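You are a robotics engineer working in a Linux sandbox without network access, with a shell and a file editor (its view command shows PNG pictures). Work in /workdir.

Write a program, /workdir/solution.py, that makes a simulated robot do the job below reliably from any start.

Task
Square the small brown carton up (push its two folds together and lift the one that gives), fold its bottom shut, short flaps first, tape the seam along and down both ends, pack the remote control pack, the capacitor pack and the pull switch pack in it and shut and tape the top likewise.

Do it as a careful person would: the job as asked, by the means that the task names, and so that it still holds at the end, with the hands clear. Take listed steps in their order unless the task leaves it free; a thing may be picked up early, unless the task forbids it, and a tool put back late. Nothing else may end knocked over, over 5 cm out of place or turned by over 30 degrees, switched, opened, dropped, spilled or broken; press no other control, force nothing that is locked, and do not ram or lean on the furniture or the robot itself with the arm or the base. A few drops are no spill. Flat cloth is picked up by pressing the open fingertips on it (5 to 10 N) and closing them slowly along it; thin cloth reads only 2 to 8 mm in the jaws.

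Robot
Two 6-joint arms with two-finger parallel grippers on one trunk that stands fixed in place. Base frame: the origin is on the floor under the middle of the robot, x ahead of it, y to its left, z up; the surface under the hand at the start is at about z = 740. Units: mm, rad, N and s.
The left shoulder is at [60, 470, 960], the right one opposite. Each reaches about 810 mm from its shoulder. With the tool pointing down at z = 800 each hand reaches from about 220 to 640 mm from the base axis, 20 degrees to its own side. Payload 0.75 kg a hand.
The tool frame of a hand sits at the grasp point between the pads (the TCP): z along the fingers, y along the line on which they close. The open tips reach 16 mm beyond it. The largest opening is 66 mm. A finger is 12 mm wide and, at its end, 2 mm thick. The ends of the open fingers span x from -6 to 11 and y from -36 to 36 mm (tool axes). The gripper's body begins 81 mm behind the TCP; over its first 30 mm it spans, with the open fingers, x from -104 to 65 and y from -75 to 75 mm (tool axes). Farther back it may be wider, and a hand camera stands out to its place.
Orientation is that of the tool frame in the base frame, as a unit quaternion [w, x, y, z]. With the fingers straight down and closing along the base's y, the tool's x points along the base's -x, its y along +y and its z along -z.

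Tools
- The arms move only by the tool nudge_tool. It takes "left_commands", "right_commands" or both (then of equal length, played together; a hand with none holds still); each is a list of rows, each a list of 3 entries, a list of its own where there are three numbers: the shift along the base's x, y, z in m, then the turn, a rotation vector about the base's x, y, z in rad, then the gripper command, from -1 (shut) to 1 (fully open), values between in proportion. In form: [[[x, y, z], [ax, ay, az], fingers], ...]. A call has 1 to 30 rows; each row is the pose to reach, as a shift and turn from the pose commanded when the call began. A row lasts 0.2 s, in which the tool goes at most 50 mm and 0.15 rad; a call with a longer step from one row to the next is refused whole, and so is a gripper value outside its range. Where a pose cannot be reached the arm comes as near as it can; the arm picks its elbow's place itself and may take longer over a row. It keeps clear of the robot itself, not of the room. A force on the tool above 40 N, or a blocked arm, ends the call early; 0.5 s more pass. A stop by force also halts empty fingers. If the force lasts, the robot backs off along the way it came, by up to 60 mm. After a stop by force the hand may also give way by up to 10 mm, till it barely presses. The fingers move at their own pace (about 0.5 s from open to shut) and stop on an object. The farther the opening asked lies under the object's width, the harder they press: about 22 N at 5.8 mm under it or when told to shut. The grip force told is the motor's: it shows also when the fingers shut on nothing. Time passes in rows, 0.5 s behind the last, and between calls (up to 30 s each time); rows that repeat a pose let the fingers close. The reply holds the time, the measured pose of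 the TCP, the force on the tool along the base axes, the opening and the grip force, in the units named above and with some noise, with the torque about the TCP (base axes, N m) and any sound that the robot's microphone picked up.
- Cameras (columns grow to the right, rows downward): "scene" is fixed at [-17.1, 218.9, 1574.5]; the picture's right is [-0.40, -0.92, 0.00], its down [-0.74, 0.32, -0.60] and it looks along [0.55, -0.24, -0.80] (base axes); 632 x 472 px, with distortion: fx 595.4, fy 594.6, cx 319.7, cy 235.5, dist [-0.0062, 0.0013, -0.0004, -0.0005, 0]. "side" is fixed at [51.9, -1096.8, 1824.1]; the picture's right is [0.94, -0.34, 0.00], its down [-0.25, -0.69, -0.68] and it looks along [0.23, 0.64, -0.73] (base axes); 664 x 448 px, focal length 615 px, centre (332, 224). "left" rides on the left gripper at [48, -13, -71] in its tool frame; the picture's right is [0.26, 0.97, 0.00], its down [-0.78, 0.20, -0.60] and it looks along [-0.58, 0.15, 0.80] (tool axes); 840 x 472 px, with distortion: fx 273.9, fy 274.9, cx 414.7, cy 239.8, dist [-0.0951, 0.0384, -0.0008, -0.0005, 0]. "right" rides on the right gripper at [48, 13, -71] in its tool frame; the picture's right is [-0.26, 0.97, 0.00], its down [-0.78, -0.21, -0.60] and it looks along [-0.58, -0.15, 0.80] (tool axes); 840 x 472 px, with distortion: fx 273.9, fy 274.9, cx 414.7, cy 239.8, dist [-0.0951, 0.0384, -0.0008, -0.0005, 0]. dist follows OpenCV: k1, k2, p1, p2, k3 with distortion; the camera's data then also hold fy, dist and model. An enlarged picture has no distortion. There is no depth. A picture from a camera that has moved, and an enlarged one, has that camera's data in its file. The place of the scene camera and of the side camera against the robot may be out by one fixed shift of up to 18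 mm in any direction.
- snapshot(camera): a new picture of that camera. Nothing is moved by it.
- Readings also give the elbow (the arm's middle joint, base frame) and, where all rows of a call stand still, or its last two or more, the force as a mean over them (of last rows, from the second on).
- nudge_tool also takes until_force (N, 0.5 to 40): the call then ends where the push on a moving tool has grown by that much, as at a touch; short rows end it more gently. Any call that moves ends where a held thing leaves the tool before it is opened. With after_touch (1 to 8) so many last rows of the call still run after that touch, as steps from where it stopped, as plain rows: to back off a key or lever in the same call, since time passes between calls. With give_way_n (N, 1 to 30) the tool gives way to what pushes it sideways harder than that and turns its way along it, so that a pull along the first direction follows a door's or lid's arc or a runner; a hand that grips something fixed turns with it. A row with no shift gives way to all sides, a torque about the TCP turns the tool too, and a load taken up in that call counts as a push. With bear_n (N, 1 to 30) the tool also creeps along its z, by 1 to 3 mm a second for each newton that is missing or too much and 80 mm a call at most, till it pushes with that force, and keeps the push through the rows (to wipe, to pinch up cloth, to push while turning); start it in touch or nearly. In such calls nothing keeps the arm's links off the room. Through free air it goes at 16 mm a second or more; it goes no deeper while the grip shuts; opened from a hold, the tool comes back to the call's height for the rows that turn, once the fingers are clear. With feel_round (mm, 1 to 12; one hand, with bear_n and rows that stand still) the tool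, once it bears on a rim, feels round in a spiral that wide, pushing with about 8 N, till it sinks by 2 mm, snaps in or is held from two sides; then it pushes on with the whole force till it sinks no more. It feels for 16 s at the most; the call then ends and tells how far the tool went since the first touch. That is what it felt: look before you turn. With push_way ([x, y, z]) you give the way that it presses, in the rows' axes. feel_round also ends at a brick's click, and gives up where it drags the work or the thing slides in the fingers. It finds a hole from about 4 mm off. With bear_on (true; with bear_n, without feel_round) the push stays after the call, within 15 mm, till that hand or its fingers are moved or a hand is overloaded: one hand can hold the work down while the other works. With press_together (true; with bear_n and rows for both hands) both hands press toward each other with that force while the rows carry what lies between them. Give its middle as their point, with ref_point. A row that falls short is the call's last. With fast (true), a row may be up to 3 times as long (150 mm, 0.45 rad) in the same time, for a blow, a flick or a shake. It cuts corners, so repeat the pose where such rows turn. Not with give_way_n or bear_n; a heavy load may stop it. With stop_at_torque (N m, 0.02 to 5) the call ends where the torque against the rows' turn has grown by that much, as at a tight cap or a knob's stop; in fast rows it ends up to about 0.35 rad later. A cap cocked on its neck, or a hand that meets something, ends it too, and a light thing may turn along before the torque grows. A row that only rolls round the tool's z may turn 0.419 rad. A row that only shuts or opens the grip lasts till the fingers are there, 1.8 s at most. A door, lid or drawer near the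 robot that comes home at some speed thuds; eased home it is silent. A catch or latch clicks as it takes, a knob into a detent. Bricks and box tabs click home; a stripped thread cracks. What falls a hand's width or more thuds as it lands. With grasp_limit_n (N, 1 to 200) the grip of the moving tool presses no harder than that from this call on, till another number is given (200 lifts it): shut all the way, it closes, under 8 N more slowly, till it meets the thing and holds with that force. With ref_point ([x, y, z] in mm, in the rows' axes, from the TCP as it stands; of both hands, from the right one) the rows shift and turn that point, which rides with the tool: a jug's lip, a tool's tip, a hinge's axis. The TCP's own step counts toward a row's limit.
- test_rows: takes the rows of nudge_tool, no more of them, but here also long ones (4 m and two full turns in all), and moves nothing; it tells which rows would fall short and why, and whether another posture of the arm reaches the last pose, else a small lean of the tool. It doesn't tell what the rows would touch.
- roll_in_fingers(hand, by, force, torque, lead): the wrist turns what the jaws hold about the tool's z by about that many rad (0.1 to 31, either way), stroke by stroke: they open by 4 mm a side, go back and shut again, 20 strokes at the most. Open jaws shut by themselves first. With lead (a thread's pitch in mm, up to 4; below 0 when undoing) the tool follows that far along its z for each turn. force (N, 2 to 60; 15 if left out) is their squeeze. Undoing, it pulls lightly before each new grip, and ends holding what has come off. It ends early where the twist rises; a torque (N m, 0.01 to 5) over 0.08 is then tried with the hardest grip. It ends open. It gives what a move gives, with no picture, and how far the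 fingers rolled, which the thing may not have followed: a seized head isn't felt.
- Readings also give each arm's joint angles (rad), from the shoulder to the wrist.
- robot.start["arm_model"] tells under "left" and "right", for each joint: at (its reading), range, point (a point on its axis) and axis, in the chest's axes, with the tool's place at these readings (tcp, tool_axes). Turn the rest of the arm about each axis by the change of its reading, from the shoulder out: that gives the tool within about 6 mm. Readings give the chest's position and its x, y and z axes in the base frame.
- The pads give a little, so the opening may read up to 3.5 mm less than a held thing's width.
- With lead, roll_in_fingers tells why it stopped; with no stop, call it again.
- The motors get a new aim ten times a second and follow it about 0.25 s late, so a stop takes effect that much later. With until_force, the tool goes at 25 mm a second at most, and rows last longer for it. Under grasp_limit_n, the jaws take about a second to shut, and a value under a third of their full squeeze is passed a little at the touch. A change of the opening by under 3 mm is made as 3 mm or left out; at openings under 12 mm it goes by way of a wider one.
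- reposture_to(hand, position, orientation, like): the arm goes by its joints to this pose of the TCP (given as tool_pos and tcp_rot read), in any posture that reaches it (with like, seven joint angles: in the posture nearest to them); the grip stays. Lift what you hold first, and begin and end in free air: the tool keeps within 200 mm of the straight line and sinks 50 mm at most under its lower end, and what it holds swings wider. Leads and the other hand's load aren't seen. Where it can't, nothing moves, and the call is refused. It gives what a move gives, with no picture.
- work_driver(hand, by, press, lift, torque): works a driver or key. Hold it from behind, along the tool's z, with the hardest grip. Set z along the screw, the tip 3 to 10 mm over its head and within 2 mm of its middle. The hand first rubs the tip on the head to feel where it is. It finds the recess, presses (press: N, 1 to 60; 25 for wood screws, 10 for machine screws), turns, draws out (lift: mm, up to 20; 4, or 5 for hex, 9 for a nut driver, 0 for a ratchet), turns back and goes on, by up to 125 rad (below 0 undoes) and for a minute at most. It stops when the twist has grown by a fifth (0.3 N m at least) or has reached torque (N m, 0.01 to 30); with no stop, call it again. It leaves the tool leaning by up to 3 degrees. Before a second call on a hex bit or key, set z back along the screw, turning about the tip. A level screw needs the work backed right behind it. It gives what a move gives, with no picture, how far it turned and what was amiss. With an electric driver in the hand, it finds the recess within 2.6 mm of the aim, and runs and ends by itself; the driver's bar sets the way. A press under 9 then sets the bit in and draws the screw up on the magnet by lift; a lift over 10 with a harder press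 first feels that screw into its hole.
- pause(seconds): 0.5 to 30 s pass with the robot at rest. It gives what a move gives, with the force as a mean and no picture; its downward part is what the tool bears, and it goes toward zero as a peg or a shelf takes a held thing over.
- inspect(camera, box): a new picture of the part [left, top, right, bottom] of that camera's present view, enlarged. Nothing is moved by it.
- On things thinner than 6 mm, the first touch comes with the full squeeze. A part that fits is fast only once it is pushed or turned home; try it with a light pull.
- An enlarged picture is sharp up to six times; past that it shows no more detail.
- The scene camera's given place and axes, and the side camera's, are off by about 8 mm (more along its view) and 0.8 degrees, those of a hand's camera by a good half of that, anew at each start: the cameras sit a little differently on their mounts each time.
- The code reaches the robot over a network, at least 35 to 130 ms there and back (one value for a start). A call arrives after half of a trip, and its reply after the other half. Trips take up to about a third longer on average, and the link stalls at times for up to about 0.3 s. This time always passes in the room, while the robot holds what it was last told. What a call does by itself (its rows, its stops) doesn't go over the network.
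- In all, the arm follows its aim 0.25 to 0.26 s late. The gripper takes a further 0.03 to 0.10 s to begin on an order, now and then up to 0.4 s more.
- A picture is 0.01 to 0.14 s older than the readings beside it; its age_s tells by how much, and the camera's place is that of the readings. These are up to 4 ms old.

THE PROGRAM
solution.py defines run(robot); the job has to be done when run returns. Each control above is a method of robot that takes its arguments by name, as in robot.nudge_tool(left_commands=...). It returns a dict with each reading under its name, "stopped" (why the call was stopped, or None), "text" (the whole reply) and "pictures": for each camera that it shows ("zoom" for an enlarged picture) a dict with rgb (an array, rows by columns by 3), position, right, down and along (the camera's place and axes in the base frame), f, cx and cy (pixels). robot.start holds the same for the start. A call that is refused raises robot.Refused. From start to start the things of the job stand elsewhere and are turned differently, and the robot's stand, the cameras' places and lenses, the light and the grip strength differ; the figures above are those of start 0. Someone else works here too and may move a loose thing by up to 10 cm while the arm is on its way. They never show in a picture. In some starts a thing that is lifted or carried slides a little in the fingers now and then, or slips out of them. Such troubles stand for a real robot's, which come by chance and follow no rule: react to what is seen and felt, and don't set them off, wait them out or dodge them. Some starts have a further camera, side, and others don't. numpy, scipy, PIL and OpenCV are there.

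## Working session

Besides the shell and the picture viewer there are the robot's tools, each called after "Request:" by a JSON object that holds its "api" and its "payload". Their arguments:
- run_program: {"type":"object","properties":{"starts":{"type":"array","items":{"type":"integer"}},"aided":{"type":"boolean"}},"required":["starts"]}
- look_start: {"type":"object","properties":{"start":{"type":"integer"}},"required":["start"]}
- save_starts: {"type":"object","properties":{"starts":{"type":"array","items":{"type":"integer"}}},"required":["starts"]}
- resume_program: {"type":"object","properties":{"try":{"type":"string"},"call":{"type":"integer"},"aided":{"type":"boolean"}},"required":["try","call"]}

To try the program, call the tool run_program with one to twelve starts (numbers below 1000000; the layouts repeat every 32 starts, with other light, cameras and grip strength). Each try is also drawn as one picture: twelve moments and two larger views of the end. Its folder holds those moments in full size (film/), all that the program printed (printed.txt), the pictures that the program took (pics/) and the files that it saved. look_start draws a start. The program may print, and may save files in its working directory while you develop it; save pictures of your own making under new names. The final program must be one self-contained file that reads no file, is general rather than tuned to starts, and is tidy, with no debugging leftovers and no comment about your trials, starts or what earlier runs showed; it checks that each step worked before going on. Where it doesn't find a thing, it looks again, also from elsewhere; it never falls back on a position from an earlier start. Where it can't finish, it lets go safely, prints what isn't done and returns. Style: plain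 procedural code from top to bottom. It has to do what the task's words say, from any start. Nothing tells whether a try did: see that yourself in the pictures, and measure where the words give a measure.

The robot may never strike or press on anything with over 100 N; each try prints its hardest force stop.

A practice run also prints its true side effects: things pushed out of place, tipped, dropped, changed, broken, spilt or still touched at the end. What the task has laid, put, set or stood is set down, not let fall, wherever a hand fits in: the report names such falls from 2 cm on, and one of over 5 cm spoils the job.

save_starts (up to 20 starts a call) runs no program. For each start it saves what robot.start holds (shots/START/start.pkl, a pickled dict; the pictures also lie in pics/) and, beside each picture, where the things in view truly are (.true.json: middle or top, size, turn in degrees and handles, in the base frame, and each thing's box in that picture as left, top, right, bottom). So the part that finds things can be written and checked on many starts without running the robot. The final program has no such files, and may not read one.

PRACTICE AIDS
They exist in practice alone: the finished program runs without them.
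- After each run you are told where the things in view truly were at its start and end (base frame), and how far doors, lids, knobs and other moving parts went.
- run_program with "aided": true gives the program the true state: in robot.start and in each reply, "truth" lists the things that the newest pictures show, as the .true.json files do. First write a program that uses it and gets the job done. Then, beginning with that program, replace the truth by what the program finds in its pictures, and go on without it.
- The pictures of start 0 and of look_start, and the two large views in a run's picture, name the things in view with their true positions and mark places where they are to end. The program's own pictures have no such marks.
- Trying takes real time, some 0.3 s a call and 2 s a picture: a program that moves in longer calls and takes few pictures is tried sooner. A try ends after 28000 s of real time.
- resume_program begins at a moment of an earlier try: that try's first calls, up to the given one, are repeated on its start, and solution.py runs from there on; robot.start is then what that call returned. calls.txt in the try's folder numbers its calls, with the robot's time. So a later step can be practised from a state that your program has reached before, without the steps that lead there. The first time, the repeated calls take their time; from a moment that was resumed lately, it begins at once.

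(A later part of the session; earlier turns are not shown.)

```bash
cd /workdir; wc -l src/p*.py
```

```text
  350 src/p1_base.py
  604 src/p2_vision.py
  432 src/p3_steps.py
  493 src/p4_tape.py
  162 src/p5_job.py
 2041 total
```

```bash
cd /workdir; cat src/p3_steps.py
```

```text
# ---------------------------------------------------------------- looking

# Where a camera goes to see the flat carton: x, y toward its own side, z, its picture's up, wrist flipped.
CALIBRATION_POSES = [(362, 227, 1062, 158, False), (238, 22, 1117, 177, False), (279, -38, 1111, 12, False),
                     (490, 187, 1107, -39, False), (350, 210, 960, 100, False), (426, 190, 1023, 71, True),
                     (297, 50, 1057, 8, True), (330, 300, 1110, 90, False)]
BENCH = V(380, 20, TABLE)


def aim_camera(h, eye, target, up, above=18):
    """The tool pose that puts the hand's camera at `eye` with the target above its axis, clear of the fingers."""
    position, axes = ARM[h]['mount']
    R = frame(target - eye, -up) @ turn(X, -above) @ axes.T
    return eye - R @ position, R


def look_from(h, eye, target, up, flipped=False):
    """A list of the view from there; it is empty if the arm does not get there."""
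    try:
        swing(h, *drawn_in(h, *aim_camera(h, eye, target, up)), grip=1, flipped=flipped)
    except STATE['troubles']:
        return []
    return [snapshot(h)]


def park(h):
    swing(h, *aim_camera(h, V(330, SIDE[h] * 360, 1110), BENCH, Z), grip=1)


def survey():
    """Calibrates on the flat carton and finds it, the gun, the packs and the table's edge; False if it can't."""
    for h in HANDS:
        park(h)
    views = []
    for h in HANDS:
        for x, y, z, up, flipped in CALIBRATION_POSES:
            views += look_from(h, V(x, SIDE[h] * y, z), BENCH, heading(-SIDE[h] * up), flipped)
        park(h)
    place = V(*BENCH[:2], 90)
    place = calibrate_from(views, place + search(views[:2] + views[-2:], flat_carton(place), BENCH, BROWN, 200, 45, 14))
    if place is None:
        return False
    STATE.update(carton=carton_at(*place, 2), guesses=[], edge=table_edge(views[::3]), things={})
    left, right = ([view for view in views if view['name'] == h] for h in HANDS)
    for x, y in ((470, -130), (440, -300)):
        right += look_from('right', V(x, y, 1105), V(610, y, TABLE), -X)
    park('right')
    for name in (GUN, *PACKS):
        guess, span = (V(400, 350, 0), 200) if name == GUN else (V(550, -150, 90, FLAT), 280)
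        place = fit_gun(left, guess, span, 60) if name == GUN else fit_pack(name, right, guess, span, [FLAT])
        STATE['things'][name] = find_thing(name, guess, span) if place is None else place
    return True


def find_thing(name, guess, span, hands=HANDS):
    """Looks for a pack or the gun on the table, from one place after another, with the nearer hand first."""
    target, views, place = V(*guess[:2], TABLE + 20), [], None
    height = 1200 if name == GUN and span > 150 else 1100
    for h in hands if name == GUN else hands[::-1]:
        for back, aside, up in ((110, 40, -X), (60, 120, Z), (170, 100, -X), (-60, 120, Z)):
            eye = V(np.clip(target[0] - back, 290, 520), SIDE[h] * max(SIDE[h] * target[1] + aside, 120), height)
            views = views[-1 - (name == GUN):] + look_from(h, eye, target, up)
            if len(views) > 1:
                seen = views, V(*guess), span
                place = fit_fallen_gun(*seen) if name == GUN else fit_pack(name, *seen)
            if place is not None:
                break
        if place is None or h == 'right' or name != GUN:
            park(h)
        if place is not None:
            STATE['things'][name] = place
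            return place
    raise RuntimeError('the %s is not to be seen' % name)


def expect(*cartons):
    """Notes states that the carton may be in after what is about to be done, the likeliest first."""
    STATE['guesses'] = [*cartons, *STATE['guesses'], STATE['carton']][:4]


def see_carton(hands=HANDS):
    """The carton's state; it is looked at anew if it has been touched since the last look."""
    if not STATE['guesses']:
        return STATE['carton']
    views, fits, likeliest = [], [], STATE['guesses'][0]
    target = likeliest['middle']
    for *eye, enough in ((330, 300, 1120, .6), (430, 270, 1130, .6), (290, 380, 1060, .55), (360, 200, 1150, .48)):
        views = views[-2:] + [view for h in hands for view in look_from(h, V(1, SIDE[h], 1) * eye, target, Z)]
        if len(views) > 1:
            guesses = STATE['guesses']
            if len(fits) > 1:
                knocked_by = search(views, likeliest['shape'], target, BROWN, 240, 75, 12)
                guesses = guesses + [altered(likeliest, slice(3), likeliest['fit'][:3] + knocked_by)]
            fits.append(fit_carton(views, guesses))
            carton, met = max(fits, key=lambda fit: fit[1])
            if met > enough:
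                STATE.update(carton=carton, guesses=[])
                return carton
    raise RuntimeError('the carton is not to be made out')


# ---------------------------------------------------------------- choosing places

def hand_points(p, R, grip=1, push=None):
    opening = 33 * (grip + 1)
    body = [middle + grid(*[np.linspace(-1, 1, 6)] * 3) * half for middle, half in HAND_PARTS]
    return p + np.vstack(finger_points(1, opening) + finger_points(-1, opening) + body) @ R.T


def clearance(points, shapes):
    middles, axes, halves = (np.concatenate(part) for part in zip(*shapes))
    outside = np.abs(np.einsum('pnj,njk->pnk', points[:, None] - middles, axes)) - halves
    return (norm(outside.clip(0), axis=2) + outside.max(2).clip(None, 0)).min(initial=100)


def obstacles(but=None):
    return [thing_at(name, place, True) for name, place in STATE['things'].items() if name != but]


def turning_points():
    """Points of the carton and of the hands on it, as it is turned over at the base's origin."""
    holds = (0, 0, 0, 20), (0, 90, 30, 25), (-45, 45, 30, 25), (-90, 0, 30, 25)
    hands = [hand_points(*pose) for hold in holds for pose in clamp(carton_at(0, 0, 90), *hold, gap=20)]
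    return np.vstack(hands + [grid(np.linspace(-127, 132, 14), np.linspace(-118, 118, 13), [TABLE + 5])])


def opening_points():
    """Points of the flat carton and of the hands on it, and those of standing it up, which follows."""
    hands = [hand_points(*pose) for pose in fold_tips(carton_at(0, OPENING_SHIFT, 90, 2), 2, 0, 0)]
    flat = grid(np.linspace(-127, 131, 14), np.linspace(-185, 185, 19) + OPENING_SHIFT, [TABLE + 5])
    return np.vstack(hands + [flat, turning_points() + X * OPENING_DRIFT])


def roomiest(points, places=None, liked=V(350, 0, 0)):
    """The place (x, y) from which these points keep clear of all things, and that is near the one liked."""
    def merit(place):
        return -sum(max(0, 16 - clearance(points + place, [other])) ** 2 for other in others) - norm(place - liked)
    points, others = points[points[:, 2] < TABLE + 80], obstacles()
    if places is None:
        places = grid(np.arange(max(305, STATE['edge'] + 75), 386, 5), np.arange(-130, 41, 5), [0])
    return max(places, key=merit)[:2]


def taping_place(carton):
    """Where the carton, its seam slanting from the left arm to the right, leaves room to take the gun.

    Once it stands on its taped bottom it is so low that the gun's nose must also keep off the robot's stand.
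    """
    def merit(place):
        shape = carton_at(*place, 90, (45, 90, 45, 90), *carton['kind'])['shape']
        return min(clearance(hand, [shape]), 18) + place[1] / 4
    hand = np.vstack([hand_points(*gun_grasp(STATE['things'][GUN], up)) for up in (0, 40, 80)])
    x, y, yaw = (354, 0, 42) if carton['kind'][1] else (333, 20, 41)
    return max((V(max(x - d / 3, STATE['edge'] + 95), y - d, yaw - d / 8) for d in range(0, 36, 5)), key=merit)


def is_at(carton, place, within=15, turned=6):
    return norm(carton['fit'][:2] - place[:2]) < within and abs(carton['yaw'] - place[2]) < turned


def approach(poses, flipped=False):
    """Brings both hands, one after the other, to their poses in free air."""
    for h, (p, R, grip, *_) in zip(HANDS, poses):
        try:
            swing(h, *drawn_in(h, p, R), grip, flipped)
        except STATE['robot'].Refused:
            swing(h, *drawn_in(h, p + V(0, SIDE[h] * 70, 70), R), grip, flipped)
            go(h, drawn_in(h, p, R))


def withdraw(up, outward=0):
    both([(*drawn_in(h, ARM[h]['aim_p'] + V(0, SIDE[h] * outward, up), ARM[h]['aim_R']), None, O) for h in HANDS])


# ---------------------------------------------------------------- squaring up

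FRONT_CORNER = V(-1.6, 0, 16.2)    # of the shut fingers' end, when the tool leans
HEEL = V(8, 0, 16.2)               # its other corner, the lowest
OPENING_SHIFT = 80                 # how far to the right the carton's middle goes as it is opened
OPENING_DRIFT = 16                 # and how far from the robot


def slide_flat(carton, place):
    """Slides the flat carton to (x, y, yaw) under two fingertips."""
    def tips(x, up, push):
        out = [heading(x[2]) * SIDE[h] for h in HANDS]
        return [(V(*x[:2], TABLE + 10 + up) + d * 120 - lean(-d, 10) @ TIP, lean(-d, 10), -1, push) for d in out]
    start = carton['fit'][:3]
    pull = np.r_[place[:2] - start[:2], 0] / max(norm(place[:2] - start[:2]) / 3.5, 5)
    approach(tips(start, 80, O))
    both(tips(start, 12, O), step=20)
    settle(*HANDS)
    expect(carton_at(*place, 2))
    both(tips(start, 0, O), tips(start, 0, -Z * 9), step=5, dwell=1)
    both(*[tips(start + (place - start) * u, 0, pull - Z * 9) for u in np.linspace(0, 1, 6)], step=10, dwell=1)
    both(tips(place, 0, -Z * 5), tips(place, 5, O), tips(place, 60, O), step=12)


def fold_tips(carton, square, tipped, squeeze, lift=0):
    """Fingertips at the carton's two folds, once it is opened to `square` and tipped up about its right foot."""
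    def travel(angle):
        return WIDE * (1 - cosd(angle) - np.interp(angle, (32, 85), (.152, 0))) * (angle > 32)
    u, wall = -carton['along'], square - tipped
    foot = V(*carton['fit'][:2], TABLE) + u * (LONG - WIDE * cosd(carton['square'])) / 2
    foot = foot + u * (travel(wall) - travel(carton['square']))
    low_fold = foot + LONG * (Z * sind(tipped) - u * cosd(tipped))
    high_fold = foot + WIDE * (u * cosd(wall) + Z * sind(wall))
    diagonal, skin = unit(high_fold - low_fold), u * BOARD * sind(wall)
    by = np.interp(square, (50, 85, 135), (24, 51, 56))
    left = low_fold - skin + Z * (lift + 9.6 * sind(by) + np.interp(square, (20, 45), (-2, 3)))
    left_push = squeeze * diagonal * (1, 1, tipped > 0) - Z * np.interp(square, (6, 32), (7, 0)) * (lift == 0)
    right = high_fold + skin + Z * (lift - np.clip(square / 3, 4, min(12 + tipped / 5, 14)))
    RL, RR = lean(u, by), lean(-u, np.interp(square, (10, 60, 85, 110, 140), (11, 4, 4, 12, 30)))
    return [(left - RL @ FRONT_CORNER, RL, -1, left_push), (right - RR @ FRONT_CORNER, RR, -1, -squeeze * diagonal)]


def feel_table(poses):
    """Sets both fingertips slowly on the table under these poses; gives the heights to aim at for a bare touch."""
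    def at(heights):
        return [(V(*p[:2], TABLE + height - (R @ HEEL)[2]), R, -1, O) for (p, R, *_), height in zip(poses, heights)]

    def heels():
        return V(*[(ARM[h]['p'] + ARM[h]['R'] @ HEEL)[2] - TABLE for h in HANDS])
    both(at((6, 6)), step=3)
    above_aim = heels() - 6
    both(at(-2 - above_aim), step=1, dwell=1)
    return heels() - above_aim


def open_carton(carton, attempt):
    """Pushes the folds together, lifts the one that gives and bends the walls past square, so that they stay."""
    def tips(square, squeeze, tipped=0, lift=0, left=0, right=0):
        gaps = np.outer((left, -right), carton['along']) + np.outer(amiss, Z)
        return [(p + gap, *rest) for (p, *rest), gap in zip(fold_tips(carton, square, tipped, squeeze, lift), gaps)]

    def fold_gap(key):
        return norm(np.subtract(*[ARM[h][key + 'p'] + ARM[h][key + 'R'] @ FRONT_CORNER for h in HANDS]))
    start, amiss = carton['square'], np.zeros(2)
    approach(tips(start, 0, lift=70, left=10, right=12))
    both(tips(start, 0, lift=12, left=7, right=10), step=20)
    settle(*HANDS)
    opened = carton['fit'][:2] - carton['along'][:2] * OPENING_SHIFT
    expect(carton_at(*opened, carton['yaw'], 84), carton_at(*opened, carton['yaw'], 50), altered(carton, 3, 18))
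    if start < 12:
        amiss = feel_table(tips(start, 0, left=7, right=10))
    both(tips(start, 0, left=7, right=10), step=1.5, dwell=1)
    carton = carton_at(*(carton['middle'] + carton['along'] * 7)[:2], carton['yaw'], start)
    squeezes = (2, 6, 12, 20, 32, 45, 58, 72, 85), np.array((23, 23, 22, 18, 14, 11, 9, 8, 7))
    first = np.interp(start, *squeezes) * (1 + .06 * attempt)
    go('right', tips(start, 4, right=-4)[1], step=3)
    both(*[tips(start, first * share) for share in (.3, .6, .85, 1)], step=4, dwell=1)
    for angles in ((6, 12, 20, 32), (45, 58), (72, 85)):
        way = [tips(a, min(first, np.interp(a, *squeezes) + 3 * attempt * (a < 25))) for a in angles if a > start]
        if way:
            both(*way, step=7, dwell=1)
            if start < 30 and angles[0] < 60 and abs(fold_gap('') - fold_gap('aim_')) > 16:
                raise RuntimeError('the fold did not give')
    both(*[tips(85 + tipped, 6, tipped) for tipped in (0, 10, 20, 30, 40, 51)], step=12)
    wait(10)
    both(*[tips(95 + .8 * tipped, tipped / 10, tipped) for tipped in (50, 40, 30, 20, 10, 0)], step=12)
    both(tips(95, 0, lift=20, left=40, right=45), tips(95, 0, lift=120, left=60, right=70), step=20)


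# ---------------------------------------------------------------- turning and moving the carton

def clamp(carton, tipped, roll, out, up, squeeze=0, gap=0, lift=0):
    """Both hands on the short walls, with the carton's near end tipped up by that much from lying.

    The fingertips are `out` and `up` from the walls' middles, as the carton lies.
    """
    away, along, upward = (rz(carton['yaw'] - 90) @ ry(tipped)).T
    height = 78 * cosd(tipped) + (127 if tipped > 0 else -54) * sind(tipped) + lift
    back = rz(carton['yaw'] - 90) @ ry(roll) @ Z
    poses = []
    for h in HANDS:
        inward = -SIDE[h] * along
        R = turn(np.cross(Z, inward), 6) @ frame(inward, np.cross(back, inward))
        tip = V(*carton['fit'][:2], TABLE + height) - inward * (113.3 + gap) + away * out + upward * up
        poses.append((tip - R @ TIP, R, .2, inward * squeeze))
    return poses


def quarter_turn(carton, start, end, roll, out, up, result):
    """Rolls the carton by its short walls a quarter round, to the result's x; aside too if things lie near."""
    def hands(tipped, *more):
        x = np.interp(abs(tipped - start), (0, 15), (carton['fit'][0], result['fit'][0]))
        return clamp(altered(carton, 0, x), tipped, roll + tipped - start, out, up, *more)
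    here = V(*carton['fit'][:2], 0)
    _, y = roomiest(turning_points(), here + grid([0], np.arange(-30, 31, 5), [0]), here)
    approach(hands(start, 0, 30, 120), flipped=True)
    both(hands(start, 0, 20), spin=.14)
    settle(*HANDS)
    expect(altered(result, 1, y))
    both(hands(start), hands(start, 8), step=6, dwell=1)
    carton = altered(carton, 1, y)
    both(hands(start, 8, 0, 12), step=6)
    both(*[hands(tipped, 8, 0, 12) for tipped in np.linspace(start, end, 9)], step=15, spin=.1)
    both(hands(end, 8), hands(end), hands(end, 0, 20, 5), step=6)
    both(hands(end, 0, 50, 130))


def shove(carton, place):
    """Moves the standing carton to (x, y, yaw) between the open fingers, at two of its corners."""
    def cage(x, up, gap):
        t, poses = heading(x[2]), []
        for h in HANDS:
            out = SIDE[h] * unit(t + np.cross(Z, t))
            corner = V(*x[:2], carton['middle'][2] + 19 + up) + SIDE[h] * (t * 113.3 + np.cross(Z, t) * 78.3)
            poses.append((corner - out * (27 - gap) - lean(-out, 20) @ TIP, lean(-out, 20), 1, O))
        return poses
    start = carton['fit'][:3]
    end = place + V(0, 0, np.clip(place[2] - start[2], -5, 5))
    approach(cage(start, 85, 15))
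    settle(*HANDS)
    expect(altered(carton, slice(3), place))
    both(cage(start, 0, 15), *[cage(start + (end - start) * u, 0, 0) for u in np.linspace(0, 1, 7)], step=12, dwell=1)
    both(cage(place, 0, 15), cage(place, 85, 15), step=20)


def drag(carton, place):
    """Moves the standing carton to (x, y, yaw) by its two short flaps."""
    def pinch(x, up, grip):
        t, poses = heading(x[2]), []
        for h in HANDS:
            out, angle = SIDE[h] * t, carton['flaps'][2 + SIDE[h]]
            by, aside = (32, 20) if h == 'left' else (10, 0)
            R = turn(t, -by) @ frame(out * sind(angle - 3) - Z * cosd(angle - 3), t)
            hinge = V(*x[:2], carton['middle'][2] + 47.5) + out * 111.7 + np.cross(Z, t) * aside
            poses.append((hinge + 42 * (Z * cosd(angle) - out * sind(angle)) + Z * up, R, grip))
        return poses
    start = carton['fit'][:3]
    approach(pinch(start, 100, .3))
    both(pinch(start, 55, .3))
    settle(*HANDS)
    expect(altered(carton, slice(3), place))
    both(pinch(start, 0, .3), step=15)
    both(pinch(start, 0, -1), dwell=1, grasp_limit_n=200)
    both(*[pinch(start + (place - start) * u, 1, -1) for u in np.linspace(0, 1, 7)], step=10, spin=.06, dwell=1)
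    both(pinch(place, 1, .3), dwell=1)
    both(pinch(place, 55, .3))
    withdraw(55)


# ---------------------------------------------------------------- flaps

def flap_point(carton, h, long, angle, radius, off):
    """A point `off` outside a flap on that hand's side, `radius` from its hinge, and the flap's outward normal."""
    out = SIDE[h] * carton['across' if long else 'along']
    hinge = carton['middle'] + (out * 76.6 + Z * 50.5 if long else out * 110 + Z * 47.5)
    normal = Z * sind(angle) + out * cosd(angle)
    return hinge + radius * (Z * cosd(angle) - out * sind(angle)) + off * normal, normal


def fold_short_flaps(carton, attempt):
    """Folds both short flaps well past shut and holds them, so that they spring back no farther than shut."""
    def tips(angle, radius, off, push):
        poses = []
        for h in HANDS:
            point, normal = flap_point(carton, h, False, max(angle, carton['flaps'][2 + SIDE[h]] - 4), radius, 3 + off)
            R = lean(-SIDE[h] * carton['along'], 15, -90)
            point, R = point - R[:, 0] * 12, turn(np.cross(R[:, 0], Z), -7) @ R
            poses.append((point - R @ TIP, R, -1, -push * normal))
        return poses

    def radius(angle):
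        return np.interp(max(angle, carton['fit'][SHORT_FLAPS].max()), (10, 30, 60, 100), (58, 55, 48, 42))
    before = tips(-20, radius(0), 22, 0)
    approach([(p + Z * 70, *rest) for p, *rest in before])
    both(before)
    settle(*HANDS)
    expect(altered(carton, SHORT_FLAPS, 84))
    both(*[tips(a, radius(a), 0, push) for a, push in ((0, 0), (5, 2), (10, 4), (20, 4), (30, 4), (45, 4))], step=3.5)
    both(*[tips(a, radius(a), 0, 4) for a in (60, 80, 100, 120, 135, 146)], step=7)
    wait(14 + 8 * attempt)
    both(*[tips(a, 42, 0, 0) for a in np.linspace(146, 60, 5)], tips(60, 45, 30, 0), step=15)
    withdraw(85)


def spread_long_flaps(carton):
    """Bends both long flaps out and down, so that a hand gets into the carton."""
    def tips(angle, radius=52, off=0, push=0):
        poses = []
        for h in HANDS:
            point, normal = flap_point(carton, h, True, min(angle, carton['flaps'][1 + SIDE[h]]), radius, -4 - off)
            R = lean(-SIDE[h] * carton['along'], 35)
            poses.append((point - R @ TIP, R, -1, push * normal))
        return poses
    before = tips(20, off=14)
    approach([(p + Z * 75, *rest) for p, *rest in before])
    settle(*HANDS)
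    expect(altered(carton, LONG_FLAPS, -77))
    both(before, step=15)
    both(*[tips(-a, push=min(7, a / 8)) for a in range(0, 121, 15)], step=8)
    wait(6)
    both(*[tips(-a, off=off) for a, off in ((100, 0), (80, 5), (60, 10), (40, 20))], step=15)
    withdraw(70, 40)


def holding_pose(carton, up=0, press=0, back=0, opening=66, roll=0):
    """The right hand with a fingertip on each long flap, near the far end."""
    d = rz(52) @ carton['along']
    R = turn(d, roll) @ lean(d, 40, 180)
    tip = carton['middle'] + carton['along'] * 80 - carton['across'] * 21 + Z * (55.5 + up)
    return tip - R @ V(0, opening / 2, 16), R, opening / 33 - 1, -Z * press - carton['along'] * back


def fold_long_flaps(carton):
    """Folds both long flaps shut; the right hand takes both over and stays, holding them down."""
    def tips(angle, off=0, push=0):
        poses = []
        for h in HANDS:
            now = max(angle, carton['flaps'][1 + SIDE[h]])
            more, face = np.interp(now, (-45, 0), (14, 0)), max(now, -35)
            point, normal = flap_point(carton, h, True, face, 55, off + 4 - SIDE[h])
            point += flap_point(carton, h, True, now, 76, 3)[0] - flap_point(carton, h, True, face, 76, 3)[0]
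            R = (lean(rz(-135) @ carton['along'], 42 + more) if h == 'left' else
                 lean(rz(52) @ carton['along'], 40 + more, 180))
            poses.append((point + carton['along'] * 80 - R @ TIP, R, -1, -push * normal))
        return poses
    start = carton['fit'][LONG_FLAPS].min()
    before = tips(start, 25)
    approach([(p + Z * 70, *rest) for p, *rest in before])
    both(before)
    settle(*HANDS)
    expect(altered(carton, slice(4, 8), 90), altered(carton, LONG_FLAPS, 45))
    schedule = zip((-65, -50, -35, -20, 0, 5, 15, 30, 45, 60, 75, 90), (3, 4, 4, 5, 5, 6, 9, 9, 8, 8, 9, 11))
    both(tips(start), *[tips(a, 0, push) for a, push in schedule if a > start], step=5.5)
    go('right', *[holding_pose(carton, 2, 9, 0, opening, 12) for opening in np.linspace(0, 66, 12)])
    go('right', holding_pose(carton, 0, 20), spin=.05, dwell=1)
    away = ARM['left']['aim_p'] + carton['across'] * 60 + carton['along'] * 30 + Z * 110
    go('left', tips(90, 10)[0], (away,), step=20)
```

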